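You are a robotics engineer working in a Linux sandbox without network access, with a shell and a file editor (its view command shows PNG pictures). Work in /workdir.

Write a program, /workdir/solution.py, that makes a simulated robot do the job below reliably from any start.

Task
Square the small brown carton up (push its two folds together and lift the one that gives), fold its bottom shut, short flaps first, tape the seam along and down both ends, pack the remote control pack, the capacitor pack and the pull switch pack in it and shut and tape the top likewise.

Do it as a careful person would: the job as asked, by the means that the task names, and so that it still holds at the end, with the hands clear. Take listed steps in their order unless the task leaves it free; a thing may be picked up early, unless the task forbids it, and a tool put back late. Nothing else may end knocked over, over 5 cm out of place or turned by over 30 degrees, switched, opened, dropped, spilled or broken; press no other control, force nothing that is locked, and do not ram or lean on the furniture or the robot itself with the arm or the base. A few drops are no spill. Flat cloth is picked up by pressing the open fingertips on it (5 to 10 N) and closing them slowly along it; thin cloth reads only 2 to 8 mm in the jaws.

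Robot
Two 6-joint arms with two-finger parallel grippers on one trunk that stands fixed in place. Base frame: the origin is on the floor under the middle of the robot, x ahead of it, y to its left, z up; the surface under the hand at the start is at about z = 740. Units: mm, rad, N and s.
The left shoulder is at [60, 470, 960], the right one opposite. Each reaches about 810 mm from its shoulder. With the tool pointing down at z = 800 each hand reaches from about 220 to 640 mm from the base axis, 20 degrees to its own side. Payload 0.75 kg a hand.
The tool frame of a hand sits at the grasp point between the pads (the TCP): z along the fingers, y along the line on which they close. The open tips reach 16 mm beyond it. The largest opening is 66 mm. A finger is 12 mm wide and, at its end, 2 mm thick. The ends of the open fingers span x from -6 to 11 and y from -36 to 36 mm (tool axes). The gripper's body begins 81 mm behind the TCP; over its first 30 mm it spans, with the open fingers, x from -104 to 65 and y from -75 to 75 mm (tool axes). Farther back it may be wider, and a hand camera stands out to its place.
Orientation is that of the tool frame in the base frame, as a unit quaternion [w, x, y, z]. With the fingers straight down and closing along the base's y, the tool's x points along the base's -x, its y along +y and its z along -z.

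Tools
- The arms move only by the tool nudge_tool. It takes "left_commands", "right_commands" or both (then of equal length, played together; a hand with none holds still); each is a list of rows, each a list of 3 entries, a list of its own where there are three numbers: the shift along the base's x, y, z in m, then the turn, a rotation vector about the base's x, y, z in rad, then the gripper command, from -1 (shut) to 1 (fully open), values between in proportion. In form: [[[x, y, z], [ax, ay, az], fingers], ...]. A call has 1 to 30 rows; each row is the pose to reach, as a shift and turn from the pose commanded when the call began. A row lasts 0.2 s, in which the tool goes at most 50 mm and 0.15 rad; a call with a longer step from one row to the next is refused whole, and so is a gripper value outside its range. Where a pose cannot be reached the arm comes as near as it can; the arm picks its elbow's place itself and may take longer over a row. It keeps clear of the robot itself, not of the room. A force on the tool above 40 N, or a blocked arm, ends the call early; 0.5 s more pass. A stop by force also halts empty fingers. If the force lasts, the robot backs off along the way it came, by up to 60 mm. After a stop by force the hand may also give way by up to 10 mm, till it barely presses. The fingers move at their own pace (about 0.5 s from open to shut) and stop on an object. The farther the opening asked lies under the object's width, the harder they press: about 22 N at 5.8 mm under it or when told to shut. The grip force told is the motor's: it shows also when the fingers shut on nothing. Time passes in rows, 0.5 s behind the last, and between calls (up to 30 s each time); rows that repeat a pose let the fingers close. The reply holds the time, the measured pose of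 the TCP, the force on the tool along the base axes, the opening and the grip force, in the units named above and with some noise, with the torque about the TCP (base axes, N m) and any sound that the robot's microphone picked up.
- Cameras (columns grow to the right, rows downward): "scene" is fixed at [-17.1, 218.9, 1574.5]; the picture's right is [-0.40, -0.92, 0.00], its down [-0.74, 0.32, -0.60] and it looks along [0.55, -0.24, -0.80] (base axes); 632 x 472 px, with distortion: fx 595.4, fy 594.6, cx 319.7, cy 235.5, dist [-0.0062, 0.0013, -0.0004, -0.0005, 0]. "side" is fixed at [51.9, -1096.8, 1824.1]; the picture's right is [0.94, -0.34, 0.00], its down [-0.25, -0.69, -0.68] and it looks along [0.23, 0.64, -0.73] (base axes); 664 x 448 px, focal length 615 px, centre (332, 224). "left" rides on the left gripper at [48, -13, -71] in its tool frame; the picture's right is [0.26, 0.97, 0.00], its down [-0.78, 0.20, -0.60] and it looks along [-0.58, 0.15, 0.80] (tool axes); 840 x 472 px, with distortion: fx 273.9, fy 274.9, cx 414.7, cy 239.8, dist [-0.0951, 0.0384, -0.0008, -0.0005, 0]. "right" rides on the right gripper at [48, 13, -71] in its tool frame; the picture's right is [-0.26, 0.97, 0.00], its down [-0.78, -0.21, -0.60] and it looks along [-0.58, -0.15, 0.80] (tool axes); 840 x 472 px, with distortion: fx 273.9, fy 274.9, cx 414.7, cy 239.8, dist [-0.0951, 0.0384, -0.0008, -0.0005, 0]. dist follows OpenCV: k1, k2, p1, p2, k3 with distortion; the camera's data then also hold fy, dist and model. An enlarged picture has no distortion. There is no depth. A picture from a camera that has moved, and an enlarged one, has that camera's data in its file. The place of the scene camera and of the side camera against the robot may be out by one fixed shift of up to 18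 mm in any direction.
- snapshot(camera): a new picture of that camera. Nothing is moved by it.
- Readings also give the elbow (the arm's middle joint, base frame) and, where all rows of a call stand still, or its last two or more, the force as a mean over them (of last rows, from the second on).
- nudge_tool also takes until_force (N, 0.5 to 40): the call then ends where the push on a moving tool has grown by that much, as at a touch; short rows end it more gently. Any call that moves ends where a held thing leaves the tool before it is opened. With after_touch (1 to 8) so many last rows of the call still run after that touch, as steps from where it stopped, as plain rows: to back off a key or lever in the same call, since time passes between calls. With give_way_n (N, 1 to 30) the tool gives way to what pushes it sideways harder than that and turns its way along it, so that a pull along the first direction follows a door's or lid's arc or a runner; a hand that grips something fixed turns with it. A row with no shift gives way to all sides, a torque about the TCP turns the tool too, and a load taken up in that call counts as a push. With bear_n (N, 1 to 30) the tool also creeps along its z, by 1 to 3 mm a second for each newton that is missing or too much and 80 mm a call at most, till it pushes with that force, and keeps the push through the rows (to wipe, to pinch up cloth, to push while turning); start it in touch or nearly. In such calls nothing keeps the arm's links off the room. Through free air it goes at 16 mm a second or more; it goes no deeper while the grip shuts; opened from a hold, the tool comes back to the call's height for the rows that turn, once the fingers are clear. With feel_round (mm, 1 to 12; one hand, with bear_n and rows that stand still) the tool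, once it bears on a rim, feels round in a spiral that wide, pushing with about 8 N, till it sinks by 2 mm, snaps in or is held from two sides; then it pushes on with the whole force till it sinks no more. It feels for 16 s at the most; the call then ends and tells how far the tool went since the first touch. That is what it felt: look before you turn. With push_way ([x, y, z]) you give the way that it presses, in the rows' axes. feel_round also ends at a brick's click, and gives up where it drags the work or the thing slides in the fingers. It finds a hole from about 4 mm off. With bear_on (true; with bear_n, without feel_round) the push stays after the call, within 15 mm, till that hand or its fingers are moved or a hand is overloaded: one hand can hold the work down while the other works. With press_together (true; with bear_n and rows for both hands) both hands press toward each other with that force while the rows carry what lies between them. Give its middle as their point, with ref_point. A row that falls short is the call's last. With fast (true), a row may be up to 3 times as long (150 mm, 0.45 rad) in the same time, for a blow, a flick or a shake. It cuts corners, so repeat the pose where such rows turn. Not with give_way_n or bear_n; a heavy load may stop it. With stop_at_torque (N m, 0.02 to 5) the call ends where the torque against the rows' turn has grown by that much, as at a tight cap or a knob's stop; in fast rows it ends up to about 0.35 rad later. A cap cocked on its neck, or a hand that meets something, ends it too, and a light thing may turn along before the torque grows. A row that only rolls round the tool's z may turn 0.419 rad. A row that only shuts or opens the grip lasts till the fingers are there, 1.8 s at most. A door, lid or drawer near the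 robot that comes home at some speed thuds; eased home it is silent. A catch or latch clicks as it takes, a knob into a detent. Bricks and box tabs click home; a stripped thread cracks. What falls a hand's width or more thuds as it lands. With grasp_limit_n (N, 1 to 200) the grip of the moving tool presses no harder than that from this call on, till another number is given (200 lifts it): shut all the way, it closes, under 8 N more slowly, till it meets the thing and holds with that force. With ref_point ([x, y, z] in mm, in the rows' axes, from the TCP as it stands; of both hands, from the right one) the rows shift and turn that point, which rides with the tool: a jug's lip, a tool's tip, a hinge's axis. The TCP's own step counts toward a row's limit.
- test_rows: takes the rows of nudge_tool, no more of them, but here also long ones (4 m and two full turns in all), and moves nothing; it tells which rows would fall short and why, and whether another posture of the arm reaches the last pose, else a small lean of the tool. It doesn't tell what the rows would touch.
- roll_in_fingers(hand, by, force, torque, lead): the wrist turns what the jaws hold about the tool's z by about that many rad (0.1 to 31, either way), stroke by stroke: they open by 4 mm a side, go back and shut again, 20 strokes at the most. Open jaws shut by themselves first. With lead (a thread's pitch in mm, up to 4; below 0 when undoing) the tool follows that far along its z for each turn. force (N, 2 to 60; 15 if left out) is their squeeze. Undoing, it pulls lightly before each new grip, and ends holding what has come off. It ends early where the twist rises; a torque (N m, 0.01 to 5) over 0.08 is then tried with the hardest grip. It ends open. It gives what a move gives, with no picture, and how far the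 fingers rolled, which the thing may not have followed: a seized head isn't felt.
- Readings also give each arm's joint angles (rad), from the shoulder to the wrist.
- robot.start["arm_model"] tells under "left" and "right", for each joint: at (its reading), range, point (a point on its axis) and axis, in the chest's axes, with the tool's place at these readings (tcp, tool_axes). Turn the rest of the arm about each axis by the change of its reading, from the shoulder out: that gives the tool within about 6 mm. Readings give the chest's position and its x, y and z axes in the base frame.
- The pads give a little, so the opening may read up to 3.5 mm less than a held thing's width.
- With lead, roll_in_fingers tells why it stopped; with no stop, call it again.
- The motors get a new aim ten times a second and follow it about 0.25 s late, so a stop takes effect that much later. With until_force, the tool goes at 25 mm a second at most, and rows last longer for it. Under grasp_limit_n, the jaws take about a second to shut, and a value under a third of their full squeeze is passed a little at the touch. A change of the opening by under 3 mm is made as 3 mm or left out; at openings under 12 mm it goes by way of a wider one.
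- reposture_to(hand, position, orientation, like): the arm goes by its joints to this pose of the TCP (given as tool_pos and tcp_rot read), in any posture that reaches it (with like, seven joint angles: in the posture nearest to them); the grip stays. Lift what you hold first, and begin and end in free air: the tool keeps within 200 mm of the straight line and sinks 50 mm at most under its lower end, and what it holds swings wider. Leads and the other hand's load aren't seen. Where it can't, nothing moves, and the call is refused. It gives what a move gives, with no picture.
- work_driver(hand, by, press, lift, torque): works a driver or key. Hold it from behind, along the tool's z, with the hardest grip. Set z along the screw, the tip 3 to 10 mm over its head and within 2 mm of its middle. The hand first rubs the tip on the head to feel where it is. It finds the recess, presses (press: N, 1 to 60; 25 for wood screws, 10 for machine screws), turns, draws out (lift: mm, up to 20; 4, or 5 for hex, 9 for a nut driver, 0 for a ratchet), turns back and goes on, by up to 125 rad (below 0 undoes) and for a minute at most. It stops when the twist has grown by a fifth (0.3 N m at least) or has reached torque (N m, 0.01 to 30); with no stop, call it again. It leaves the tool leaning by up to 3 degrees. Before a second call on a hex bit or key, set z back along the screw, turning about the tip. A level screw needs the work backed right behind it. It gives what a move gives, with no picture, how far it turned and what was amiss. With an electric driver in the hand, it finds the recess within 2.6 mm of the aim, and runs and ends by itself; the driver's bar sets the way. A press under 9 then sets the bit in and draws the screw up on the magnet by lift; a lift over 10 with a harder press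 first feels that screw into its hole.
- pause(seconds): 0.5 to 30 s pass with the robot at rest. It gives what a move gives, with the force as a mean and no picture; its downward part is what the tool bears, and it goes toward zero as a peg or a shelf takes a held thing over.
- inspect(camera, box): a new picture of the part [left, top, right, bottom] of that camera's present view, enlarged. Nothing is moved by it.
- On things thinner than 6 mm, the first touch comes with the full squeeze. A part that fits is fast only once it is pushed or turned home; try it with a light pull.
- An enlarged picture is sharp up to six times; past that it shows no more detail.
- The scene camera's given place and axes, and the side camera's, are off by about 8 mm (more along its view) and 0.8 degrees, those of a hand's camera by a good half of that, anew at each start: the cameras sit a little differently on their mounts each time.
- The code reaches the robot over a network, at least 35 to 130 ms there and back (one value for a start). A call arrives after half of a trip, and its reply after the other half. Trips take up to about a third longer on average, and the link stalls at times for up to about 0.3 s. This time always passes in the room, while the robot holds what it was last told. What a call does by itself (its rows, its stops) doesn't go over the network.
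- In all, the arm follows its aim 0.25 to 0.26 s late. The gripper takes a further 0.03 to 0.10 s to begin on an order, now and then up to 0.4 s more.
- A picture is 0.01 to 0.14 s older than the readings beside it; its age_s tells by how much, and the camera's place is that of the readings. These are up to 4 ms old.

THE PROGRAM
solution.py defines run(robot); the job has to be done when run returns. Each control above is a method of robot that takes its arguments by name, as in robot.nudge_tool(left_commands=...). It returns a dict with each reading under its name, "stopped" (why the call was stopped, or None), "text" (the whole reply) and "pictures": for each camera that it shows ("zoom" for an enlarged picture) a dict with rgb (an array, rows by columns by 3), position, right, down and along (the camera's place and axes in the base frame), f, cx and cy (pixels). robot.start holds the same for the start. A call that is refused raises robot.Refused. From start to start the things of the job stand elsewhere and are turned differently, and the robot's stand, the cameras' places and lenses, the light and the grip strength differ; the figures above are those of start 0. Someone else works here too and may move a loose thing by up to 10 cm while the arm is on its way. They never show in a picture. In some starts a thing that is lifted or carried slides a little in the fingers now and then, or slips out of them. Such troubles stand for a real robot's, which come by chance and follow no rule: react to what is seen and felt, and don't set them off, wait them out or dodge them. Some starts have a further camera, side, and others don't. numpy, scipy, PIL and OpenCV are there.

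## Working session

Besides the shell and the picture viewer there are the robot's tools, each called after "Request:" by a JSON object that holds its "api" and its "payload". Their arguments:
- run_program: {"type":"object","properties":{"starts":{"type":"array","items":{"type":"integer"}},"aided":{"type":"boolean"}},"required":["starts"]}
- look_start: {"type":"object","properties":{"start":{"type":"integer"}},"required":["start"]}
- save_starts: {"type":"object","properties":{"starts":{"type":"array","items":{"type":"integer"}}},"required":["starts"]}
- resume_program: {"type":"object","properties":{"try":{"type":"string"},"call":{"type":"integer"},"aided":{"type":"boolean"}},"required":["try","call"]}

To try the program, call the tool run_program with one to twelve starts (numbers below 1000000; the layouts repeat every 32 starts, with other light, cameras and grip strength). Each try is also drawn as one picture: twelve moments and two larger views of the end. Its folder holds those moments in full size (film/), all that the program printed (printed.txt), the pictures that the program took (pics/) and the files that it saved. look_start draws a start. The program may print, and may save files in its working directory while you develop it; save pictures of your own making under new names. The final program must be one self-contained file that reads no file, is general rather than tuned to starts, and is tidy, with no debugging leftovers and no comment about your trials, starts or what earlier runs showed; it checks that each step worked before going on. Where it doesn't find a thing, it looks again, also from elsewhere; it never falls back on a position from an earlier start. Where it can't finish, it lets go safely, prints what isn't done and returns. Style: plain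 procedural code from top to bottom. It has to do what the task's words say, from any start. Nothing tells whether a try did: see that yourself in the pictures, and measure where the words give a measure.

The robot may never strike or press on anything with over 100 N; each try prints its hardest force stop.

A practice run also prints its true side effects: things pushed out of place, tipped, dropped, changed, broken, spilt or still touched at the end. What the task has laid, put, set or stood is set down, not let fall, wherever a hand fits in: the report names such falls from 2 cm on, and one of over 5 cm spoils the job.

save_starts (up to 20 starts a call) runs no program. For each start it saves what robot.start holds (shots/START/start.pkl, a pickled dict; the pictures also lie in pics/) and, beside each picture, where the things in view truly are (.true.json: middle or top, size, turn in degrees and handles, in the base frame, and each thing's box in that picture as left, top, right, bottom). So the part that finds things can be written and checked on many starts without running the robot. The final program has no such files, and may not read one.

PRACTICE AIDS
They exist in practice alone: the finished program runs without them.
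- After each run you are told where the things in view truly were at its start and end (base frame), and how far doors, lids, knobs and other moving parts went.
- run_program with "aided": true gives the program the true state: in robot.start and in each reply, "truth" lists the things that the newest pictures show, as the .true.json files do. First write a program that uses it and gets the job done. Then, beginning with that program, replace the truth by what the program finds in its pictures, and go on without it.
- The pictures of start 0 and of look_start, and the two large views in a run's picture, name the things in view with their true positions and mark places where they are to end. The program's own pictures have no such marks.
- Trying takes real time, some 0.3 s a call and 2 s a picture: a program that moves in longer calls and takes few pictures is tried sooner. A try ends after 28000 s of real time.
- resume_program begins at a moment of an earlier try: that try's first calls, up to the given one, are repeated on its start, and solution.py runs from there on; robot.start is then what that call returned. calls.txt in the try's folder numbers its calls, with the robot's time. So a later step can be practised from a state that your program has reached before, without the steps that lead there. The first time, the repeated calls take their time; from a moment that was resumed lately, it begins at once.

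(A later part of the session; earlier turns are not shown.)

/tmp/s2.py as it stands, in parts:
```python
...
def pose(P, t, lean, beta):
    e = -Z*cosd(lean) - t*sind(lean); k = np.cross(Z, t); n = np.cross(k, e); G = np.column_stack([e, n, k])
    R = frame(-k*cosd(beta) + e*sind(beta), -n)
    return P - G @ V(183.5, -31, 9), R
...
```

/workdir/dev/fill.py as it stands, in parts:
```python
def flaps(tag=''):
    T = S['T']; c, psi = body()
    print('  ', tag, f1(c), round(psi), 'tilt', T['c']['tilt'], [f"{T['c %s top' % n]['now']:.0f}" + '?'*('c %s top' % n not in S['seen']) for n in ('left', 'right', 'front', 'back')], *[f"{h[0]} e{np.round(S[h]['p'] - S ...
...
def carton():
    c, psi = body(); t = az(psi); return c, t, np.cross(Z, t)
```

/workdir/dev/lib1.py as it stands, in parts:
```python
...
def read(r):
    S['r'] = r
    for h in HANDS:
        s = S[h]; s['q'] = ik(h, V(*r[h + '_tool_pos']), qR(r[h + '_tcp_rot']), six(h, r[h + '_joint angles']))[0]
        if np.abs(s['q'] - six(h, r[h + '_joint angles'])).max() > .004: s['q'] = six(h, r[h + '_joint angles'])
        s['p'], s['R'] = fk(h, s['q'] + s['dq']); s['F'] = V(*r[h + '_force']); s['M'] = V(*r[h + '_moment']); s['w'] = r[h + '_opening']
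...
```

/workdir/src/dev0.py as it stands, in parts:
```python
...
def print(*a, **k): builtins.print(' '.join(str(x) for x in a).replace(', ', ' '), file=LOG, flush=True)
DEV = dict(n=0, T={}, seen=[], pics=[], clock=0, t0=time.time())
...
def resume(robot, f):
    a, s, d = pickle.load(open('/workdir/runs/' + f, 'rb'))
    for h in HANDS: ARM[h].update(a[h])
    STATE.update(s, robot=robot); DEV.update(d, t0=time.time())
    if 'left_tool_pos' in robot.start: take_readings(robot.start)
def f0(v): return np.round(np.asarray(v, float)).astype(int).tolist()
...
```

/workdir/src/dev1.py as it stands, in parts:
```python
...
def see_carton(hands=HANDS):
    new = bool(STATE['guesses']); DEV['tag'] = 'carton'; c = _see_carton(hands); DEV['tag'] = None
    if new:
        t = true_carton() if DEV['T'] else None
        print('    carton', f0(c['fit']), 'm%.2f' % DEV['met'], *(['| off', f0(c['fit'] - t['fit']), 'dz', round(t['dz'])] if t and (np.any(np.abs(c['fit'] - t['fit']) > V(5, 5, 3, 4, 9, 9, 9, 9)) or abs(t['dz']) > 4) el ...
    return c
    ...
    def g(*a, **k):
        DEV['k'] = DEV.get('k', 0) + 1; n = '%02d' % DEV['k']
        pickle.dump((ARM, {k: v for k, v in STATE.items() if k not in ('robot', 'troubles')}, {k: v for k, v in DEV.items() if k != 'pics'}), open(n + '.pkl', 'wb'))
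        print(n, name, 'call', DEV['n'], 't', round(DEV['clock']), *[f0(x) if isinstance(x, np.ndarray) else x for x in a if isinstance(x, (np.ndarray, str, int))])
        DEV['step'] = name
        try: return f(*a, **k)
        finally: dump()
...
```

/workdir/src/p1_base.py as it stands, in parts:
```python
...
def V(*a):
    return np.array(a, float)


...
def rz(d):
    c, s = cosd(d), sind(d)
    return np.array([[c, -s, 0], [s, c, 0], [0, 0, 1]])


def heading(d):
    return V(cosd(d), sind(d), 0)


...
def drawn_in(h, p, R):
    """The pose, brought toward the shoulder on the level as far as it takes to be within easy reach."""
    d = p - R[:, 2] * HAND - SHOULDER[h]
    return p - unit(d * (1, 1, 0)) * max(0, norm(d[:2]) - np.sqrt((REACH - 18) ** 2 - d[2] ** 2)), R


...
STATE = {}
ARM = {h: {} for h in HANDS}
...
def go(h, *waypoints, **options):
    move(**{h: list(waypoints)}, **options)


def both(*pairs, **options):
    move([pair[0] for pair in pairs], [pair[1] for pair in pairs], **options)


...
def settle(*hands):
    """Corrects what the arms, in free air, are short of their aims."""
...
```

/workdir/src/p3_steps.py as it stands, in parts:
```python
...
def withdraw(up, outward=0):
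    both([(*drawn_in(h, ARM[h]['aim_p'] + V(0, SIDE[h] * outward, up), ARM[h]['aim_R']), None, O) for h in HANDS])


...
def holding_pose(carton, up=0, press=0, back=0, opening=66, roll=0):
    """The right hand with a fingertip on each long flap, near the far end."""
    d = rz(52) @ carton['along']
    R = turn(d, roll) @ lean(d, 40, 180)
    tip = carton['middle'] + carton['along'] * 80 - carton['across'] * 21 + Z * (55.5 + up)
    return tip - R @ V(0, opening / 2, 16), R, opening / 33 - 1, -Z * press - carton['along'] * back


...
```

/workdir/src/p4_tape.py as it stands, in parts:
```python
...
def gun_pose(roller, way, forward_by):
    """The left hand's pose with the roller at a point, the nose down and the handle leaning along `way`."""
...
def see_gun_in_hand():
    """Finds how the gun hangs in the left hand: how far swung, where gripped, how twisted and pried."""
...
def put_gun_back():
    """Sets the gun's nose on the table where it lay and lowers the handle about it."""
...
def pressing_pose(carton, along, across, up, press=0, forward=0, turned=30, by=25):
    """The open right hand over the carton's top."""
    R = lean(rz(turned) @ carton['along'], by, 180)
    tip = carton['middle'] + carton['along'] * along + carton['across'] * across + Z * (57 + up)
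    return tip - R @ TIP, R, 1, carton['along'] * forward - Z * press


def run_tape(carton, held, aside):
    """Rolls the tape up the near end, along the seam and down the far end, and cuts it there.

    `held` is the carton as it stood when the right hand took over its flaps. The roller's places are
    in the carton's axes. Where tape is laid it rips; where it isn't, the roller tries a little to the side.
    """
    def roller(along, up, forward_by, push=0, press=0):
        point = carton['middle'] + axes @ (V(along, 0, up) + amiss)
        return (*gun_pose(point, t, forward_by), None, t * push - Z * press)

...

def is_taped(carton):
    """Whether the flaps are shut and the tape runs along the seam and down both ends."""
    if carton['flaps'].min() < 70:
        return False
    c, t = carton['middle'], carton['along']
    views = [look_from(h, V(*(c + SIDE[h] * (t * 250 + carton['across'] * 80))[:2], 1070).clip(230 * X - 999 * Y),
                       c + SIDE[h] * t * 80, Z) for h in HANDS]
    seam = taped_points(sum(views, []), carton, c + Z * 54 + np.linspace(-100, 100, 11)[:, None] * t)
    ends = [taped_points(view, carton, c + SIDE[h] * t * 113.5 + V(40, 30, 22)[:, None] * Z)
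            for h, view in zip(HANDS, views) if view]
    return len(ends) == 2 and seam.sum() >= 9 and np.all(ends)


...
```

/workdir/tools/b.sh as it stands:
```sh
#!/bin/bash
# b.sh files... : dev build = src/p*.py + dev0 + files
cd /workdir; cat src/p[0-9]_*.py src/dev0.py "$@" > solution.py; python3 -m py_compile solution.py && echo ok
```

```bash
cd /workdir; cat src/p5_job.py src/dev0.py src/dev1.py src/x3.py; cat tools/brief.sh tools/tr.sh
```

```text
# ---------------------------------------------------------------- the job

def back_off():
    """After a trouble: lets go of the carton, puts back what the hands carry and takes them up and away."""
    def rise(h, to):
        p, R = ARM[h]['aim_p'], ARM[h]['aim_R']
        go(h, drawn_in(h, p - R[:, 2] * 25, R), drawn_in(h, p + V(0, SIDE[h] * 40, np.clip(to - p[2], 0, 220)), R), step=15)
    for h in HANDS:
        hold_still(h)
    if 'gun' in STATE and ARM['left']['opening'] < 8:
        STATE['things'][GUN][:2] = ARM['left']['p'][:2]
        ARM['left'].update(push_at=O, load=0)
        del STATE['gun']
    if 'pack' in STATE:
        h, p, R, width = STATE['pack']
        if ARM[h]['opening'] > width - 10:
            rise(h, 980)
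            go(h, drawn_in(h, V(*p[:2], 965), R), (p + Z * 60,), (p,), step=12)
        let_go_of_pack()
    for h in HANDS:
        if h == 'right' or 'gun' not in STATE:
            if ARM[h]['opening'] > 1 or ARM[h]['p'][2] > TABLE + 100:
                set_grip(h, min(1, (ARM[h]['opening'] + 20) / 33 - 1))
        rise(h, 1060)
    if 'gun' in STATE:
        put_gun_back()


def work_till(done, act, what, tries=4):
    """Acts on the carton, looking at it after each attempt, till `done` holds for it."""
    for attempt in range(tries):
        carton = see_carton()
        if done(carton):
            return
        try:
            act(carton, attempt)
        except STATE['troubles'] as trouble:
            print('While trying to %s: %s' % (what, trouble))
            expect()
            back_off()
    if not done(see_carton()):
        raise RuntimeError('could not ' + what)


def bring_to(place, means, within=15, turned=6):
    work_till(lambda carton: is_at(carton, place, within, turned), lambda carton, attempt: means(carton, place),
              'move the carton')


def square_up():
    place = V(*turning_place(), 90)
    bring_to(place + V(0, OPENING_SHIFT, 0), slide_flat, 12, 5)
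    work_till(lambda carton: abs(carton['square'] - 90) < 12, open_carton, 'square the carton up', 6)


def stand_on_end():
    def tip_up(carton, attempt):
        quarter_turn(carton, 0, 90, 0, 0, 20, carton_at(*carton['fit'][:4], standing=True))
    work_till(lambda carton: carton['kind'][0], tip_up, 'stand the carton on end')


def shut_and_tape():
    def tape(carton, attempt):
        fold_long_flaps(carton)
        shut = see_carton(['left'])
        expect(shut, altered(shut, LONG_FLAPS, 50))
        take_gun()
        run_tape(shut, carton, (0, 6, -6, 0)[attempt])
        put_gun_back()
    bring_to(taping_place(), drag, 10, 3.5)
    work_till(lambda carton: carton['fit'][SHORT_FLAPS].min() > 77, fold_short_flaps, 'fold the short flaps')
    work_till(is_taped, tape, 'tape the seam')


def turn_over():
    def tip_over(carton, attempt):
        x, y, yaw, square = carton['fit'][:4]
        if carton['kind'][0]:
            quarter_turn(carton, 90, 0, 90, 0, 20, carton_at(x, y, yaw, square, (90,) * 4))
        else:
            quarter_turn(carton, 0, -90, 90, 30, 25, carton_at(x, y, yaw, 180 - square, standing=True, other_end=90))
    bring_to(V(*turning_place(), 90), shove, 15, 7)
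    work_till(lambda carton: carton['kind'] == (True, 90), tip_over, 'turn the carton over', 6)


def pack_all():
    def spread(carton, attempt):
        place = V(362, np.clip(carton['fit'][1], -40, 40), 90)
        if is_at(carton, place, 12):
            spread_long_flaps(carton)
        else:
            drag(carton, place)

    def pack_it(carton, attempt):
        place = packing_place(name, carton)
        if is_at(carton, place):
            pack(name, carton)
        else:
            drag(carton, place)
    work_till(lambda carton: carton['fit'][LONG_FLAPS].max() < -62, spread, 'spread the long flaps', 6)
    for name in PACKS:
        work_till(lambda carton: is_packed(name, carton), pack_it, 'pack the ' + name, 9)


JOB = [('square the carton up', square_up), ('stand it on end', stand_on_end), ('shut and tape its bottom', shut_and_tape),
       ('turn it over', turn_over), ('pack the three packs', pack_all), ('shut and tape its top', shut_and_tape)]


def run(robot):
    begin(robot)
    STATE['troubles'] = RuntimeError, robot.Refused
    for h in HANDS:
        view_of(h, robot.start['pictures'][h])
    left_to_do = list(JOB)
    try:
        if not any(survey() for _ in range(3)):
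            raise RuntimeError('the flat carton is not to be seen')
        while left_to_do:
            left_to_do[0][1]()
            del left_to_do[0]
    except STATE['troubles'] as trouble:
        print('Stopped: %s. Not done: %s.' % (trouble, ', '.join(what for what, _ in left_to_do)))
        back_off()
    for h in HANDS:
        park(h)
# ---- dev hooks (not in the final program)
import builtins, pickle, time, copy
LOG = open('log.txt', 'w')
def print(*a, **k): builtins.print(' '.join(str(x) for x in a).replace(', ', ' '), file=LOG, flush=True)
DEV = dict(n=0, T={}, seen=[], pics=[], clock=0, t0=time.time())
def _short(n): return n.replace('small brown carton', 'c').replace(' flap', '')
def _truth(r):
    if 'truth' in r:
        for t in r['truth']: DEV['T'][_short(t['name'])] = t
        DEV['seen'] = [_short(t['name']) for t in r['truth']]
    if 'clock' in r: DEV['clock'] = r['clock']
_call = call
def call(name, **k):
    r = _call(name, **k); DEV['n'] += 1; _truth(r)
    if r.get('stopped'): print('   STOP', DEV['n'], str(r['stopped'])[:100])
    for l in r['text'].split('\n'):
        if l.startswith('heard') and l.replace('rip', '').replace('snap', '').strip(', ') != 'heard:': print('   ', DEV['n'], l)
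    if name in ('snapshot', 'inspect'):
        pic = next(iter(r['pictures'].values()))
        DEV['pics'].append(dict(n=DEV['n'], cam=k['camera'], meta={a: b for a, b in pic.items() if a != 'rgb'}, arms=copy.deepcopy(ARM), T=dict(DEV['T']), seen=DEV['seen'], tag=DEV.get('tag'), step=DEV.get('step'), gauge=DEV.get('gauge'), state=copy.deepcopy({a: b for a, b in STATE.items() if a not in ('robot', 'views', 'troubles')})))
    return r
def dump(): pickle.dump(DEV['pics'], open('pics.pkl', 'wb'))
def mark(name):
    pickle.dump((ARM, {k: v for k, v in STATE.items() if k != 'robot'}, {k: v for k, v in DEV.items() if k != 'pics'}), open(name + '.pkl', 'wb')); dump()
    print('MARK', name, 'call', DEV['n'], 't', round(DEV['clock']), 'real', round(time.time() - DEV['t0']))
def resume(robot, f):
    a, s, d = pickle.load(open('/workdir/runs/' + f, 'rb'))
    for h in HANDS: ARM[h].update(a[h])
    STATE.update(s, robot=robot); DEV.update(d, t0=time.time())
    if 'left_tool_pos' in robot.start: take_readings(robot.start)
def f0(v): return np.round(np.asarray(v, float)).astype(int).tolist()
def f1(v): return np.round(np.asarray(v, float), 1).tolist()
# ---- dev: truth logs, marks at each step, truth as a fallback for vision
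def _c(n): return V(*DEV['T'][n]['centre'])
def true_carton(T=None, seen=None, gauge=None):
    T = T or DEV['T']; c = lambda n: V(*T[n]['centre'])
    try: a, b, f, k = c('c left wall'), c('c right wall'), c('c'), c('c back wall')
    except KeyError: return None
    mid = (a + b + f + k) / 4; t = a - b; t *= np.sign(t[1] + .3*t[0]); yaw = np.degrees(np.arctan2(t[1], t[0])); v = k - f
    w = V(*T['c left wall']['axis']); standing = abs(w[2]) > .7
    if standing: sq = (np.degrees(np.arctan2(v[1], v[0])) - yaw) % 180
    else: sq = np.degrees(np.arctan2(abs(v[2]), -np.sign(v[2]) * v @ unit(t)))
    if not standing and abs(v[2]) < 20: sq = T['c left wall']['now']
    up = Z if standing else -np.cross(unit(t), Z); ends = {}
    for e in ('top', 'bottom'):
        fl = {n: T[n] for n in T if n.startswith('c ') and n.endswith(e)}
        ends[bool((np.mean([V(*x['pivot']) for x in fl.values()], 0) - mid) @ up > 0)] = fl
    if len(ends) < 2: return None
    other = np.mean([x['now'] for x in ends[False].values()])
    m = carton_at(*mid[:2], yaw, sq, (0,)*4, standing, 90 if other > 45 else 0); hinge = m['shape'][0][0::3]
    flaps = [0]*4
    for n, x in ends[True].items(): flaps[norm(hinge - c({'left': 'c left wall', 'right': 'c right wall', 'front': 'c', 'back': 'c back wall'}[n.split()[1]]), axis=1).argmin()] = x['now']
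    g = DEV.get('gauge', O) if gauge is None else gauge
    out = carton_like(m, np.r_[mid[:2] + g[:2], yaw + g[2], sq, flaps]); out['dz'] = mid[2] - m['middle'][2]; out['other'] = [round(x['now']) for x in ends[False].values()]
    return out
def true_thing(name):
    t = DEV['T'].get('red tape gun' if name == GUN else name)
    return None if t is None else np.r_[V(*t['centre'][:2], t['yaw']) + DEV.get('gauge', O), 0]
def true_gun():
    t = DEV['T']['red tape gun']; s = ARM['left']; c = V(*t['centre']); d = V(*t['handles'][0]) - c
    R0 = s['R'] @ gun_in_hand(40, O)[1]
    def res(w):
        R = rotvec(w) @ R0
        return np.r_[R @ V(-93.6, -16.5, 0) - d, 2*(np.degrees(np.arccos(np.clip(R[2, 2], -1, 1))) - t['tilt']), 80*np.cross(R[:, 0], heading(t['yaw']))[2], .5*w]
    R = rotvec(least_squares(res, V(.01, .01, .01)).x) @ R0
    return s['R'].T @ (c + DEV.get('gauge', O) * (1, 1, 0) - s['p']), s['R'].T @ R
def gun_words(m, g): return 'beta %.0f pry %.1f lean %.1f tcp %s roller %s' % (np.degrees(np.arctan2(g[2, 0], -g[2, 2])), np.degrees(np.arcsin(g[1, 0])), np.degrees(np.arcsin(g[1, 2])), f1(-g.T @ m), f0(m + g @ ROLLER))
_survey = survey
def survey():
    ok = _survey()
    if ok and DEV['T']:
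        t = true_carton(gauge=O) or STATE['carton']; DEV['gauge'] = STATE['carton']['fit'][:3] - t['fit'][:3]
        print('survey', f0(STATE['carton']['fit'][:3]), 'gauge', f1(DEV['gauge']), 'edge', STATE['edge'], *[f0(wrap(p - true_thing(n), 180)) for n, p in STATE['things'].items() if true_thing(n) is not None])
    return ok
_see_carton, _fit_carton = see_carton, fit_carton
TRUST = False
def fit_carton(views, guesses):
    c, met = _fit_carton(views, guesses); DEV['met'] = met
    if met <= .6: print('    poor look', f0(c['fit']), round(met, 2))
    return c, met
def see_carton(hands=HANDS):
    new = bool(STATE['guesses']); DEV['tag'] = 'carton'; c = _see_carton(hands); DEV['tag'] = None
    if new:
        t = true_carton() if DEV['T'] else None
        print('    carton', f0(c['fit']), 'm%.2f' % DEV['met'], *(['| off', f0(c['fit'] - t['fit']), 'dz', round(t['dz'])] if t and (np.any(np.abs(c['fit'] - t['fit']) > V(5, 5, 3, 4, 9, 9, 9, 9)) or abs(t['dz']) > 4) else []))
    return c
_see_gun = see_gun_in_hand
def see_gun_in_hand():
    DEV['tag'] = 'gun'; _see_gun(); DEV['tag'] = None
    m, g = STATE['gun']; t = true_gun() if 'red tape gun' in DEV['seen'] else None
    print('    gun', round(np.degrees(np.arctan2(g[2, 0], -g[2, 2]))), f0(-g.T @ m), *(['off', f0((m + g @ ROLLER - t[0] - t[1] @ ROLLER) @ g)] if t else []))
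_taped_points = taped_points
def taped_points(views, carton, points):
    r = _taped_points(views, carton, points)
    if len(points) > 5: print('    seam', r.sum())
    else: print('    end', '+-'[int((points[0] - carton['middle']) @ carton['along'] < 0)], ''.join('.#'[int(x)] for x in _taped_points(views, carton, points[0] + (7 - np.arange(14) * 5)[:, None] * Z)))
    return r
_shows_pack = shows_pack
def shows_pack(view, carton, name):
    r = _shows_pack(view, carton, name); t = DEV['T'].get(name)
    print('    in carton', r, *([f0((V(*t['centre']) - carton['middle']) @ rz(carton['yaw']))] if t else [])); return r
TRACE = open('trace.txt', 'w'); _call1 = call
def call(name, **k):
    import sys
    r = _call1(name, **k); f = sys._getframe(1); where = ''
    while f and not where:
        if f.f_code.co_name == DEV.get('step'): where = '%s+%d' % (f.f_code.co_name[:12], f.f_lineno - f.f_code.co_firstlineno)
        f = f.f_back
    if where and name != 'snapshot':
        t = true_carton() if DEV['T'] else None; s = '%d %d %s' % (DEV['n'], DEV['clock'], where)
        for h in HANDS:
            if h + '_commands' in k or k.get('hand') == h or name == 'pause': s += ' %s%s F%s w%.0f' % (h[0], f0(ARM[h]['p']), f0(ARM[h]['force']), ARM[h]['opening'])
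        if t: s += ' c%s z%d' % (f0(t['fit']), round(t['middle'][2] + t['dz']))
        if 'gun' in STATE and 'red tape gun' in DEV['seen'] and t:
            m, g = true_gun(); s += ' rol%s b%.0f' % (f0((ARM['left']['p'] + ARM['left']['R'] @ (m + g @ ROLLER) - t['middle']) @ rz(t['yaw'])), np.degrees(np.arctan2(g[2, 0], -g[2, 2])))
        s += ' '.join(l[6:] for l in r['text'].split('\n') if l.startswith('heard'))
        builtins.print(s.replace(', ', ' '), file=TRACE, flush=True)
    return r
def _wrap(name):
    f = globals()[name]
    def g(*a, **k):
        DEV['k'] = DEV.get('k', 0) + 1; n = '%02d' % DEV['k']
        pickle.dump((ARM, {k: v for k, v in STATE.items() if k not in ('robot', 'troubles')}, {k: v for k, v in DEV.items() if k != 'pics'}), open(n + '.pkl', 'wb'))
        print(n, name, 'call', DEV['n'], 't', round(DEV['clock']), *[f0(x) if isinstance(x, np.ndarray) else x for x in a if isinstance(x, (np.ndarray, str, int))])
        DEV['step'] = name
        try: return f(*a, **k)
        finally: dump()
    globals()[name] = g
for _n in 'slide_flat open_carton quarter_turn shove drag fold_short_flaps spread_long_flaps fold_long_flaps take_gun run_tape put_gun_back pack back_off'.split(): _wrap(_n)
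_run = run
def run_from(robot, f, first, last=6, before=None):
    resume(robot, f); STATE['troubles'] = RuntimeError, robot.Refused; DEV['k'] -= 1
    try:
        if before: before()
        for what, step in JOB[first:last]: step()
    except STATE['troubles'] as e: print('Stopped:', e); back_off()
    for h in HANDS: park(h)
def run(robot):
    import traceback
    try: main(robot)
    except Exception: print(traceback.format_exc())
    print('END call', DEV['n'], 't', round(DEV['clock']), 'real', round(time.time() - DEV['t0'])); dump()
def main(robot): _run(robot)
def main(robot):
    resume(robot, '077_start23/08.pkl'); STATE['troubles'] = RuntimeError, robot.Refused
    c = STATE['carton']; run_tape(c, c, 0); put_gun_back(); print(is_taped(see_carton()))
#!/bin/bash
# brief.sh run: compact logs
cd /workdir; for R in runs/$1_*; do echo "== $R"; cat $R/log.txt | grep -v "^    carton.*m0.[0-9]*$" | sed -E 's/^([0-9]+) ([a-z_]+) call ([0-9]+) t [0-9]+.*/\2@\3/; s/^ +/ /; s/slide_flat/sl/; s/open_carton/op/; s/quarter_turn/q/; s/fold_short_flaps/sh/; s/fold_long_flaps/lo/; s/take_gun/tk/; s/run_tape/tp/; s/put_gun_back/pb/; s/spread_long_flaps/sp/' | tr '\n' ' ' | cut -c1-${W:-1800}; echo; done
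#!/bin/bash
# tr.sh rundir : compact taping trace
cd /workdir; cat runs/$1*/log.txt | cut -c1-160; grep run_tape runs/$1*/trace.txt | sed -E 's/^([0-9]+) [0-9]+ run_tape/\1 /; s/ c\[[^]]*\] z[0-9]+//; s/ r\[[^]]*\] F\[[^]]*\] w[0-9]+//; s/ l\[[^]]*\]//' | tail -n +${2:-1} | cut -c1-100
```

```bash
cd /workdir; for s in 17 2 25 23; do echo "== $s"; grep run_tape runs/079_start$s/trace.txt | grep -E "run_tape\+(4[4-9]|5[0-9])" | sed -E 's/^([0-9]+) [0-9]+ run_tape/\1 /; s/ c\[[^]]*\] z[0-9]+//; s/ r\[[^]]*\] F\[[^]]*\] w[0-9]+//; s/ l\[[^]]*\]//' | cut -c1-80 | head -24; done
```

```text
== 17
165 +44 F[-6 2 3] w22 rol[73 -3 68] b47 rip rip rip rip rip
166 +44 F[-4 1 4] w22 rol[86 -3 68] b47
167 +45 rol[85 -4 68] b47
168 +52 F[-7 1 2] w22 rol[104 -4 69] b47 rip
169 +55 F[-7 0 -1] w22 rol[108 -4 69] b47
170 +55 F[-8 2 -5] w22 rol[124 -1 52] b47
171 +59 F[-4 3 -3] w22 rol[125 -5 46] b47 rip
423 +44 F[-4 2 1] w22 rol[69 -4 67] b47 rip rip rip rip
424 +44 F[-4 2 1] w22 rol[83 -4 68] b47 rip
425 +45 rol[85 -4 68] b47
426 +52 F[-7 1 0] w22 rol[105 -2 69] b46 rip
427 +55 F[-7 0 0] w22 rol[108 -4 68] b47
428 +55 F[-7 1 -4] w22 rol[125 -2 55] b47
429 +59 F[-5 3 -2] w22 rol[127 -2 47] b46 rip
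== 2
171 +44 F[-5 3 3] w22 rol[60 -4 68] b46 rip rip rip rip rip
172 +44 F[-5 3 2] w22 rol[77 -4 68] b45 rip
173 +45 rol[78 -4 68] b45
174 +52 F[-8 1 0] w22 rol[104 0 68] b45 rip
175 +55 F[-9 2 -2] w22 rol[104 -1 68] b45
176 +55 F[-6 2 -4] w22 rol[127 3 50] b45
177 +59 F[-5 3 -3] w22 rol[126 0 42] b44 rip
== 25
162 +44 F[-6 3 -3] w22 rol[75 0 68] b47 rip rip rip rip rip
163 +44 F[-6 4 -3] w22 rol[85 -1 68] b48
164 +45 rol[86 -1 68] b48
165 +52 F[-7 2 -1] w22 rol[107 -1 69] b48 rip
166 +55 F[-7 1 -4] w22 rol[115 0 65] b48
167 +55 F[-8 1 -5] w22 rol[121 2 60] b47
168 +59 F[-8 1 -2] w22 rol[102 1 70] b48
232 +44 F[-6 1 1] w22 rol[68 4 67] b48 rip rip rip rip rip
233 +44 F[-7 2 0] w22 rol[79 5 68] b48 rip
234 +45 rol[80 5 68] b48
235 +52 F[-7 -1 1] w22 rol[102 6 69] b48 rip
236 +55 F[-8 0 -1] w22 rol[102 6 70] b48
237 +55 F[-7 2 -4] w22 rol[124 8 56] b48
238 +59 F[-5 2 -5] w22 rol[127 6 47] b48 rip
491 +44 F[-4 1 2] w22 rol[64 -7 68] b48 rip rip rip rip rip
492 +44 F[-5 1 2] w22 rol[79 -6 67] b48 rip
493 +45 rol[78 -6 68] b48
494 +52 F[-6 0 3] w22 rol[98 -4 70] b48 rip
495 +55 F[-7 1 0] w22 rol[102 -3 68] b48
496 +55 F[-6 2 0] w22 rol[118 -2 63] b48
497 +59 F[-4 3 0] w22 rol[120 -2 62] b47
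499 +49 F[4 0 -7] w22 rol[139 0 86] b47
500 +51 F[2 1 6] w22 rol[75 -5 69] b46 snap rip
501 +52 F[-7 1 2] w22 rol[101 -8 68] b47 rip
== 23
165 +44 F[-2 1 5] w22 rol[59 2 69] b46 rip rip rip rip
166 +44 F[-4 2 1] w22 rol[81 2 68] b46 rip
167 +45 rol[81 1 68] b45
168 +52 F[-8 1 -1] w22 rol[104 4 68] b46 rip
169 +55 F[-9 2 -1] w22 rol[104 4 69] b45
170 +55 F[-8 2 -1] w22 rol[110 4 68] b46
171 +55 F[-10 3 -4] w22 rol[131 4 45] b46
172 +59 F[-7 4 -3] w22 rol[127 10 33] b43
174 +49 F[2 0 -7] w23 rol[153 20 68] b38
175 +51 F[1 -1 5] w22 rol[78 21 70] b36 rip
176 +52 F[-8 2 -2] w23 rol[106 24 69] b36
177 +55 F[-8 2 -1] w23 rol[106 24 69] b36
178 +55 F[-9 0 -2] w23 rol[109 24 69] b36
179 +55 F[-9 1 -6] w22 rol[143 29 32] b35
180 +59 F[-10 3 -3] w22 rol[129 30 31] b34
182 +49 F[1 0 -8] w22 rol[160 46 66] b27
183 +51 F[6 0 5] w22 rol[129 94 58] b15
184 +52 F[-8 3 -4] w22 rol[135 59 30] b30
185 +55 F[-6 1 -4] w22 rol[132 58 19] b30
186 +59 F[-8 3 -3] w22 rol[131 70 7] b25
250 +44 F[-5 2 5] w22 rol[56 10 68] b45 rip rip rip rip
251 +44 F[-6 3 0] w22 rol[76 9 68] b45 rip
252 +45 rol[78 9 68] b45
253 +52 F[-7 1 0] w22 rol[102 7 70] b46 rip
```

```bash
cd /workdir; cat tools/dry2.py; cat tools/dall.sh; grep -n "run_tape\|take_gun\|back_off\|STOP" runs/079_start23/log.txt runs/079_start2/log.txt runs/079_start25/log.txt runs/079_start17/log.txt | cut -c1-140
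```

```text
"""dry run of src/p*.py over the layouts: worst reach / clearances per call site"""
import sys, traceback, collections
exec(open('/workdir/tools/env2.py').read()); exec(open('/workdir/tools/body.py').read())
HP = {}
def body(h, a, w, tips=True):
    p, R, J, pts = forward(h, a); k = (h, round(w), tips)
    if k not in HP: HP[k] = handpts(h, w, tips)
    P = [p + HP[k] @ R.T, tube(pts[2], pts[3], 36), tube(pts[0], pts[2], 42)]
    if h == 'left' and 'gun' in STATE: P.append(p + (STATE['gun'][0] + GUNPTS @ STATE['gun'][1].T) @ R.T)
    return np.vstack(P)
WORST = collections.OrderedDict(); CUR = {}
def site():
    f = sys._getframe(2); out = []
    while f:
        n = f.f_code.co_filename
        if 'src/p' in n and 'p1_' not in n and f.f_code.co_name not in ('look_from', 'approach', 'work_till', '<lambda>', '<listcomp>', 'bring_to', 'run', 'roll'): out.append('%s:%d' % (f.f_code.co_name, f.f_lineno))
        f = f.f_back
    return ' < '.join(out[:2])
def note(s, k, v):
    w = WORST.setdefault(s, {})
    if k not in w or v < w[k][0]: w[k] = (v, CUR['s'])
def check(s, seqs, free):
    n = len(next(iter(seqs.values()))); others = obstacles(GUN if 'gun' in STATE or 'take_gun:5' in s else CUR.get('pack') if s.startswith('pack:') else None) + [CUR['leaf']]
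    cart = (STATE['guesses'] or [STATE['carton']])[0]['shape']
    for i in sorted(set(np.linspace(0, n-1, min(n, 12 if free else 7)).astype(int))):
        A = {h: seqs[h][i] if h in seqs else ARM[h]['aim'] for h in HANDS}
        P = {h: body(h, A[h], ARM[h]['opening']) for h in HANDS}
        note(s, 'gap', gap(P['left'][::2], P['right'][::2]))
        for h in seqs:
            q = P[h]; a = A[h]; p, R, J, pts = forward(h, a); st = q[(q[:, 0] < 150) & (abs(q[:, 1]) < 330)]
            if not s.startswith('put_gun_back'): note(s, 'tab', q[:, 2].min() - 740)
            if len(st): note(s, 'stand', st[:, 2].min() - 833)
            if pts[3][0] < 200 and abs(pts[3][1]) < 380: note(s, 'wristz', pts[3][2] - 935)
            note(s, h[0] + 'D', 600 - norm(pts[3] - pts[0]))
            if not free: note(s, h[0] + 'J5', abs(np.degrees(a[4])))
            note(s, h[0] + 'lim', np.degrees(min((a - JOINT_MIN)[[0,1,3,4,5]].min(), (JOINT_MAX - a).min())))
            low = q[q[:, 2] < 1020]
            if len(low):
                if 'why' in pat and any(x in s for x in pat):
                    for nm, sh in [('cart', cart)] + [('thing%d' % j, o) for j, o in enumerate(others)]:
                        for b in range(len(sh[0])):
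                            out = np.abs((low - sh[0][b]) @ sh[1][b]) - sh[2][b]; dd = norm(out.clip(0), axis=1) + out.max(1).clip(None, 0); j = dd.argmin()
                            if dd[j] < 4: print(CUR['s'], s, CUR.get('pack'), h, 'row', i, nm, b, 'd %.1f' % dd[j], 'tool', ((low[j] - p) @ R).round(), 'at', low[j].round(), 'carton', STATE['carton']['fit'][:3].round())
                note(s, 'things', clearance(low, others)); note(s, 'CART' if free else 'cart', clearance(low, [cart]))
def land(h, a, **k):
    set_aim(h, a, **k); ARM[h].update(read=a, p=ARM[h]['aim_p'], R=ARM[h]['aim_R'])
def play(rows, **o):
    s = site(); check(s, {h: [r[0] for r in rows[h]] for h in rows}, False); CUR['t'] += .2*len(next(iter(rows.values()))) + .8
    for h in rows:
        a, g, push = rows[h][-1]; land(h, a, grip=g, push=push); ARM[h]['opening'] = 33*(g+1)
        if g == -1 and ('take_gun' in s or 'gun' in STATE and h == 'left'): ARM[h]['opening'] = 18
        if g == -1 and s.startswith('pack:'): ARM[h]['opening'] = 49
    if 'run_tape' in s or 'lay_far' in s: STATE['heard'] += 'rip' + (' snap' if 'gun' in STATE and CUR.setdefault('rt', 0) > 9 else ''); CUR['rt'] = CUR.get('rt', 0) + 1
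    else: CUR['rt'] = 0
def reposture(h, a, trail):
    a0 = ARM[h].get('aim', a)
    if 'carton' in STATE: check(site(), {h: [a0 + (a - a0)*u for u in np.linspace(0, 1, 12)]}, True)
    CUR['t'] += 1.5 + np.abs(a - a0).max()
    land(h, a, command=tool(h, a), trail=trail, trim=np.zeros(6), push=O); return {'stopped': None}
def wait(t): CUR['t'] += t
def snapshot(h): CUR['t'] += .3; CUR['pics'] += 1; return None
def fit_carton(views, guesses): return guesses[0], 1
def fit_thing(name, views, guess, *a): return STATE['things'][name]
def back_off(): raise
def see_gun_in_hand(): carry_gun(*gun_in_hand(48, V(-51, -17, -12.5)))
def taped_points(views, carton, points): return np.ones(len(points), bool)
def shows_pack(*a): return True
_look_from = look_from
def look_from(*a):
    r = _look_from(*a)
    if not r: print('no look', CUR['s'], sys._getframe(1).f_code.co_name, a[0], a[1].round(), a[2].round())
    return r
_pack = pack
def pack(name, carton): CUR['log'] += ' %s%s' % (carton['fit'][:2].round().astype(int), np.round(best_grasp(name, carton)[0])) + '%s%d/%d/%d/%d' % (best_grasp(name, carton)[1][0], *best_grasp(name, carton)[2:]); CUR['pack'] = name; _pack(name, carton)
_view_of = view_of
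def survey():
    d, T = CUR['shot']; th = {GUN: T.get('red tape gun', shot(25)[1]['red tape gun'] if CUR['s'] > 23 else dict(centre=[410, 380], yaw=10)), **{n: T[n] for n in PACKS}}
    STATE.update(carton=carton_at(*flat_truth(T), 2), guesses=[], edge=CUR['edge'], things={n: V(*t['centre'][:2], t['yaw'], 0) for n, t in th.items()})
    L = [t for n, t in T.items() if 'leaflet' in n or 'easel' in n]
    CUR['leaf'] = (V(*(L[0]['centre'] if L else (STATE['things']['remote control pack'][0] + 175, STATE['things']['remote control pack'][1] + 70, 873)))[None], (rz(L[0]['yaw'] + 90 if L else 0) @ ry(36))[None], V(3, 210, 164)[None])
    for h in HANDS: park(h)
    return True
class Rb:
    class Refused(Exception): pass
args = [a for a in sys.argv[1:] if a.isdigit()]; pat = [a for a in sys.argv[1:] if not a.isdigit()]
for s in [int(a) for a in args] or range(25):
    CUR.update(s=s, shot=shot(s), t=0, pics=0, log='', edge=200); Rb.start = CUR['shot'][0]
    try: run(Rb)
    except Exception as e:
        tb = traceback.extract_tb(e.__traceback__); print(s, 'FAIL', repr(e)[:150], ' '.join('%s:%d' % (f.name, f.lineno) for f in tb[-7:]))
    if args: print(s, 'time', round(CUR['t']), 'pics', CUR['pics'], 'turn', turning_place() if 0 else '', 'tape', taping_place(), CUR['log'])
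LIM = dict(gap=25, tab=8, stand=15, wristz=0, lD=18, rD=18, lJ5=18, rJ5=18, llim=4, rlim=4, things=12, CART=15, cart=-1e9 if 'cart' not in pat else 3)
for s, w in WORST.items():
    bad = ['%s %.0f@%d' % (k, *v) for k, v in w.items() if v[0] < LIM[k]]
    if bad and (not [p for p in pat if p not in ('cart', 'why')] or any(p in s for p in pat)): print(s.ljust(44), ' '.join(bad))
#!/bin/bash
cd /workdir; (OMP_NUM_THREADS=1 python3 tools/dry2.py 0 1 2 3 4 5 6 7 8 9 10 11 24 "$@" > /tmp/d1.txt &  OMP_NUM_THREADS=1 python3 tools/dry2.py 12 13 14 15 16 17 18 19 20 21 22 23 "$@" > /tmp/d2.txt; wait); grep -hv " time " /tmp/d1.txt; echo; grep -hv " time " /tmp/d2.txt
runs/079_start23/log.txt:14:07 take_gun call 140 t 289
runs/079_start23/log.txt:16:08 run_tape call 156 t 319 0
runs/079_start23/log.txt:25:11 take_gun call 224 t 475
runs/079_start23/log.txt:27:12 run_tape call 240 t 505 6
runs/079_start23/log.txt:36:15 take_gun call 307 t 660
runs/079_start23/log.txt:38:16 run_tape call 322 t 689 -6
runs/079_start23/log.txt:60:25 back_off call 465 t 972
runs/079_start23/log.txt:75:32 take_gun call 572 t 1169
runs/079_start23/log.txt:77:33 run_tape call 587 t 1197 0
runs/079_start23/log.txt:80:34 back_off call 598 t 1225
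runs/079_start23/log.txt:88:37 take_gun call 632 t 1289
runs/079_start23/log.txt:90:38 run_tape call 648 t 1318 6
runs/079_start23/log.txt:93:39 back_off call 668 t 1366
runs/079_start23/log.txt:101:42 take_gun call 701 t 1429
runs/079_start23/log.txt:103:43 run_tape call 717 t 1458 -6
runs/079_start23/log.txt:106:44 back_off call 728 t 1486
runs/079_start23/log.txt:114:47 take_gun call 762 t 1549
runs/079_start23/log.txt:116:48 run_tape call 778 t 1578 0
runs/079_start23/log.txt:119:49 back_off call 789 t 1606
runs/079_start23/log.txt:126:51 back_off call 810 t 1646
runs/079_start2/log.txt:14:07 take_gun call 146 t 287
runs/079_start2/log.txt:16:08 run_tape call 162 t 316 0
runs/079_start2/log.txt:50:22 take_gun call 403 t 772
runs/079_start2/log.txt:52:23 run_tape call 419 t 800 0
runs/079_start2/log.txt:53:   STOP 420 stopped in row 6 (left hand): the held thing left the tool; the commanded pose is now the measured o
runs/079_start2/log.txt:56:24 back_off call 422 t 804
runs/079_start2/log.txt:60:26 take_gun call 446 t 845
runs/079_start2/log.txt:62:27 back_off call 458 t 856
runs/079_start2/log.txt:66:29 take_gun call 480 t 892
runs/079_start2/log.txt:68:30 back_off call 492 t 903
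runs/079_start2/log.txt:72:32 take_gun call 515 t 938
runs/079_start2/log.txt:74:33 back_off call 527 t 949
runs/079_start2/log.txt:77:34 back_off call 537 t 959
runs/079_start25/log.txt:14:07 take_gun call 136 t 282
runs/079_start25/log.txt:16:08 run_tape call 152 t 312 0
runs/079_start25/log.txt:25:11 take_gun call 206 t 427
runs/079_start25/log.txt:27:12 run_tape call 222 t 457 6
runs/079_start25/log.txt:61:26 take_gun call 465 t 924
runs/079_start25/log.txt:63:27 run_tape call 481 t 953 0
runs/079_start17/log.txt:14:07 take_gun call 139 t 280
runs/079_start17/log.txt:16:08 run_tape call 155 t 309 0
runs/079_start17/log.txt:50:22 take_gun call 398 t 765
runs/079_start17/log.txt:52:23 run_tape call 414 t 793 0
```

```bash
cd /workdir; cp -r src src_079; python3 - <<'E'
s=open('src/p4_tape.py').read()
a=s.index('def run_tape('); b=s.index('def is_taped(')
new='''def roller_pose(seam, along, up, forward_by, push=0, press=0):
    """The left hand's waypoint with the roller at a place in the carton's axes, set right by what was found amiss."""
    point = seam['middle'] + rz(seam['yaw']) @ (V(along, 0, up) + seam['amiss'])
    return (*gun_pose(point, seam['along'], forward_by), None, seam['along'] * push - Z * press)


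def roller_place(seam):
    return (ARM['left']['p'] + ARM['left']['R'] @ ARM['left']['push_at'] - seam['middle']) @ rz(seam['yaw'])


def roll(seam, *stations, step=8, dwell=0):
    go('left', *[roller_pose(seam, *station) for station in stations], step=step, dwell=dwell)


def tape_near_end(seam, held):
    """Rolls the tape up the near end. It rips where it is laid; if it doesn't, the roller tries a little aside."""
    def against(*stations, step=8):
        both(*[(roller_pose(seam, along, up, 0, push), holding_pose(held, 0, 20, max(0, push - 1.5)))
               for along, up, push in stations], step=step, dwell=1)
    amiss, aside = seam['amiss'], seam['amiss'][1]
    roll(seam, (-145, 4, 0), step=20)
    settle('left')
    for push, more in ((6, 0), (7, 8), (7, -8), (9, 0)):
        STATE['heard'], amiss[:2] = '', (0, aside + more)
        against((-140, 4, 0), (-128, 4, 0), (-126, 4, 5))
        amiss[0] = np.clip(roller_place(seam)[0] + 126, -10, 12)
        against((-126, 4, push), (-126, 28, push), (-126, 50, push), step=6)
        if 'rip' in STATE['heard']:
            against((-126, 70, 5), (-125, 82, 3))
            amiss[0] = 0
            return
        against((-142, 45, 0), (-142, 4, 0), step=12)
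    raise RuntimeError('the tape did not stick')


def tape_along(seam, held):
    """Rolls the tape along the seam; the right hand makes way and then presses down behind the roller."""
    roll(seam, (-108, 80, 3, 1), (-104, 68, 4, 1, 5), (-85, 66, 4, 2, 7))
    go('right', holding_pose(held, 25), pressing_pose(seam, 80, -120, 90, turned=25, by=42), step=15)
    roll(seam, (-40, 66, 12, 2, 6), (0, 66, 15, 2, 6), (40, 66, 20, 2, 6), (75, 66, 30, 2, 6))
    go('right', pressing_pose(seam, 60, -140, 90, turned=25, by=42), pressing_pose(seam, -70, -120, 60, by=30),
       *[pressing_pose(seam, -80, -20, up, press) for up, press in ((25, 0), (0, 0), (0, 20))], step=20)


def tape_far_end(seam):
    def against(*stations, step=4):
        both(*[(roller_pose(seam, *station), pressing_pose(seam, -80, -20, 0, 20, -.8 * station[3]))
               for station in stations], step=step, dwell=1)
    amiss = seam['amiss']
    roll(seam, (88, 66, 50, 2, 6), (96, 66, 74, 2, 4), dwell=1)
    amiss[2] = roller_place(seam)[2] - 67
    for along in range(108, 139, 6):
        roll(seam, (along, 66, 74, 0, 3.5), step=4, dwell=1)
        if roller_place(seam)[2] - amiss[2] < 61:
            break
    STATE['heard'] = ''
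    against((132, 50, 74, 0), (132, 36, 74, 0))
    against((125, 36, 74, -4))
    amiss[0] = wall = roller_place(seam)[0] - 125
    for up in range(42, 79, 4):
        against((125, up, 74, -4))
        if roller_place(seam)[0] - 125 < wall - 3:
            break
    against((125, up - 12, 74, -2), (125, 30, 74, -5))
    against((125, 4, 74, -5))
    for forward_by in (55, 44, 38, 32, 26):
        if 'snap' not in STATE['heard']:
            against((125, 16, forward_by, -5), step=8)


def run_tape(carton, held, aside):
    """Rolls the tape up the near end, along the seam and down the far end, and cuts it there.

    `held` is the carton as it stood when the right hand took over its flaps.
    """
    seam = dict(carton, amiss=V(0, aside, 0))
    corner = V(*(carton['middle'] + rz(carton['yaw']) @ V(-160, 130, 0))[:2], 950)
    go('left', *[drawn_in('left', *pose[:2]) for pose in (
        gun_pose(V(260, 230, 980), heading(50), 0), gun_pose(corner, carton['along'], 0), roller_pose(seam, -150, 65, 3))])
    see_gun_in_hand()
    tape_near_end(seam, held)
    tape_along(seam, held)
    tape_far_end(seam)
    roll(seam, (165, 30, 30), (175, 80, 30), step=15)
    go('right', pressing_pose(carton, -80, -20, 0), pressing_pose(carton, -80, -20, 25), step=12)
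    withdraw(60, 50)


'''
open('src/p4_tape.py','w').write(s[:a]+new+s[b:])
d=open('src/dev1.py').read()
d=d.replace("if f.f_code.co_name == DEV.get('step'):","if f.f_code.co_name == DEV.get('step') or f.f_code.co_name.startswith('tape_'):")
open('src/dev1.py','w').write(d)
E
cat > tools/tr.sh <<'E'
#!/bin/bash
# tr.sh rundir [pattern] : compact taping trace
cd /workdir; grep -E "end [+-]|seam|True|False|STOP|While|Stopped|Error" runs/$1*/log.txt | cut -c1-160 | tr '\n' ';'; echo; grep -E "${2:-tape_far}" runs/$1*/trace.txt | sed -E 's/^([0-9]+) [0-9]+ [a-z_]+/\1 /; s/ c\[[^]]*\] z[0-9]+//; s/ r\[[^]]*\] F\[[^]]*\] w[0-9]+//; s/ l\[[^]]*\]//' | cut -c1-100
E
cat > src/x3.py <<'E'
def main(robot):
    resume(robot, '079_start23/08.pkl'); STATE['troubles'] = RuntimeError, robot.Refused
    c = STATE['carton']; run_tape(c, c, 0); put_gun_back(); print(is_taped(see_carton()))
E
tools/b.sh src/dev1.py src/x3.py
```

```text
ok
```

Request:
{"api": "resume_program", "payload": {"try": "079_start23", "call": 156, "aided": true}}

```text
start 23: the program ran to its end; ended at 413 s after 42 calls; force stops 0; side effects: none; picture: runs/080_start23/film.png
truly, at the start (base frame, mm): small brown carton middle [420.0, 36.0, 742.0], turned -103.0 degrees; remote control pack middle [575.0, -154.0, 755.0], turned -91.0 degrees; small brown carton inside top [377.0, 46.0, 818.0], turned -103.0 degrees; capacitor pack middle [573.0, -318.0, 759.0], turned -89.0 degrees; pull switch pack middle [469.0, -361.0, 757.0], turned -107.0 degrees; small brown carton left bottom flap middle [346.0, 90.0, 748.0], turned to 0.0 degrees (shut 90.0, open 0.0); small brown carton front bottom flap middle [334.0, 56.0, 742.0], turned to 0.0 degrees (shut 90.0, open 0.0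); small brown carton left wall middle [429.0, 70.0, 748.0], turned to 2.0 degrees (shut 90.0, open 0.0); small brown carton back bottom flap middle [299.0, -89.0, 751.0], turned to 0.0 degrees (shut 90.0, open 0.0); small brown carton left top flap middle [511.0, 50.0, 748.0], turned to 0.0 degrees (shut 90.0, open 0.0); red tape gun middle [435.0, 244.0, 769.0], turned -2.0 degrees; small brown carton front top flap middle [507.0, 15.0, 742.0], turned to 0.0 degrees (shut 90.0, open 0.0); small brown carton back wall middle [386.0, -110.0, 751.0], turned to 178.0 degrees (shut 90.0, open 0.0); small brown carton right wall middle [378.0, -144.0, 744.0], turned to 2.0 degrees (shut 90.0, open 0.0); small brown carton right bottom flap middle [295.0, -125.0, 744.0], turned to -0.0 degrees (shut 90.0, open 0.0); small brown carton right top flap middle [460.0, -164.0, 744.0], turned to -0.0 degrees (shut 90.0, open 0.0)
truly, at the end (base frame, mm): small brown carton middle [269.0, 60.0, 866.0], turned -142.0 degrees; remote control pack middle [575.0, -154.0, 755.0], turned -91.0 degrees; small brown carton inside top [317.0, -1.0, 911.0], turned -142.0 degrees; capacitor pack middle [573.0, -318.0, 759.0], turned -89.0 degrees; pull switch pack middle [469.0, -361.0, 757.0], turned -107.0 degrees; small brown carton right bottom flap middle [259.0, -47.0, 913.0], turned to 90.0 degrees (shut 90.0, open 0.0); small brown carton left wall middle [404.0, 69.0, 866.0], turned to 89.8 degrees (shut 90.0, open 0.0); small brown carton left bottom flap middle [374.0, 45.0, 913.0], turned to 90.0 degrees (shut 90.0, open 0.0); small brown carton right wall middle [229.0, -70.0, 866.0], turned to 89.8 degrees (shut 90.0, open 0.0); small brown carton back bottom flap middle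 [340.0, -31.0, 917.0], turned to 90.3 degrees (shut 90.0, open 0.0); small brown carton back wall middle [364.0, -61.0, 866.0], turned to 90.2 degrees (shut 90.0, open 0.0); red tape gun middle [435.0, 243.0, 769.0], turned -2.0 degrees; small brown carton front bottom flap middle [293.0, 30.0, 917.0], turned to 90.3 degrees (shut 90.0, open 0.0); small brown carton left top flap middle [404.0, 69.0, 782.0], turned to 0.0 degrees (shut 90.0, open 0.0); small brown carton right top flap middle [229.0, -70.0, 782.0], turned to -0.0 degrees (shut 90.0, open 0.0); small brown carton back top flap middle [364.0, -61.0, 778.0], turned to 0.1 degrees (shut 90.0, open 0.0)
truly, parts that move: small brown carton left bottom flap turns from 90 (shut) to 0 (open) degrees: 0 at the start, 0 to 140.3 on the way, 90 at the end; small brown carton front bottom flap turns from 90 (shut) to 0 (open) degrees: 0 at the start, 0 to 90.4 on the way, 90.3 at the end; small brown carton left wall turns from 90 (shut) to 0 (open) degrees: 2 at the start, 2 to 135 on the way, 89.8 at the end; small brown carton back bottom flap turns from 90 (shut) to 0 (open) degrees: 0 at the start, 0 to 90.4 on the way, 90.3 at the end; small brown carton left top flap turns from 90 (shut) to 0 (open) degrees: 0 at the start, 0 to 0 on the way, 0 at the end; small brown carton front top flap turns from 90 (shut) to 0 (open) degrees: 0 at the start, -5.1 to 0.7 on the way, 0.7 at the end; small brown carton back wall turns from 90 (shut) to 0 (open) degrees: 178 at the start, 45 to 178 on the way, 90.2 at the end; small brown carton right wall turns from 90 (shut) to 0 (open) degrees: 2 at the start, 2 to 135 on the way, 89.8 at the end
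```

```bash
cd /workdir; tools/tr.sh 080 "tape_|run_tape"
```

```text
    seam 11;    end + ..............;    end - ############..;False;
157 +7 F[-1 11 -9] w22 rol[-141 3 69] b46
159 +6 F[-1 -2 -2] w22 rol[-142 1 9] b47
160 +7 F[0 -1 -1] w22 rol[-142 8 5] b46
161 +10 F[-2 -14 -2] w23 rol[-130 10 -3] b46
162 +12 F[-5 4 -8] w23 rol[-129 11 48] b46 rip
163 +14 F[0 0 -2] w22 rol[-92 -2 83] b47 rip
164 +2 F[2 -8 7] w22 rol[-73 4 67] b46 rip
165 +3 rol[-71 2 67] b46
166 +4 F[-4 1 4] w22 rol[61 5 68] b45 rip rip rip rip
167 +4 F[-6 4 0] w22 rol[79 4 68] b45 rip
168 +5 rol[81 5 68] b45
169 +5 F[-8 2 -2] w22 rol[107 5 68] b45 rip
170 +8 F[-8 2 0] w22 rol[107 6 68] b45
171 +8 F[-8 1 -3] w22 rol[127 5 41] b45
172 +12 F[-1 0 -2] w22 rol[141 3 19] b45
173 +13 F[14 -1 -7] w22 rol[127 6 13] b45
174 +16 F[13 -1 -7] w22 rol[126 9 15] b44
175 +16 F[4 0 -8] w22 rol[129 15 14] b41
176 +19 F[3 2 -2] w22 rol[127 17 6] b41
177 +20 F[2 3 -2] w22 rol[127 21 -21] b40
178 +23 F[12 -2 -4] w23 rol[126 22 -9] b39
179 +23 F[11 -2 -4] w23 rol[130 21 -6] b39 snap
180 +13 F[-8 2 -7] w23 rol[198 18 66] b39
181 +14 rol[196 18 66] b39
182 +15 F[1 0 -7] w23 rol[229 57 119] b39
```

```bash
cd /workdir; python3 - <<'E'
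d=open('src/dev1.py').read()
d=d.replace("""np.degrees(np.arctan2(g[2, 0], -g[2, 2])))
        s += ' '.join""","""np.degrees(np.arctan2(g[2, 0], -g[2, 2])))
            P = lambda p, R: f0((p + R @ ARM['left']['push_at'] - t['middle']) @ rz(t['yaw']))
            s += ' pry%.1f mod%s aim%s' % (np.degrees(np.arcsin(g[1, 0])), P(ARM['left']['p'], ARM['left']['R']), P(ARM['left']['aim_p'], ARM['left']['aim_R']))
        s += ' '.join""")
open('src/dev1.py','w').write(d)
E
sed -i 's/cut -c1-100/cut -c1-130/' tools/tr.sh; tools/b.sh src/dev1.py src/x3.py; grep -n "gun" runs/080_start23/log.txt
```

```text
ok
2:    gun 48 [-54 -17 -13] off [2 3 -8]
3:10 put_gun_back call 182 t 379
```

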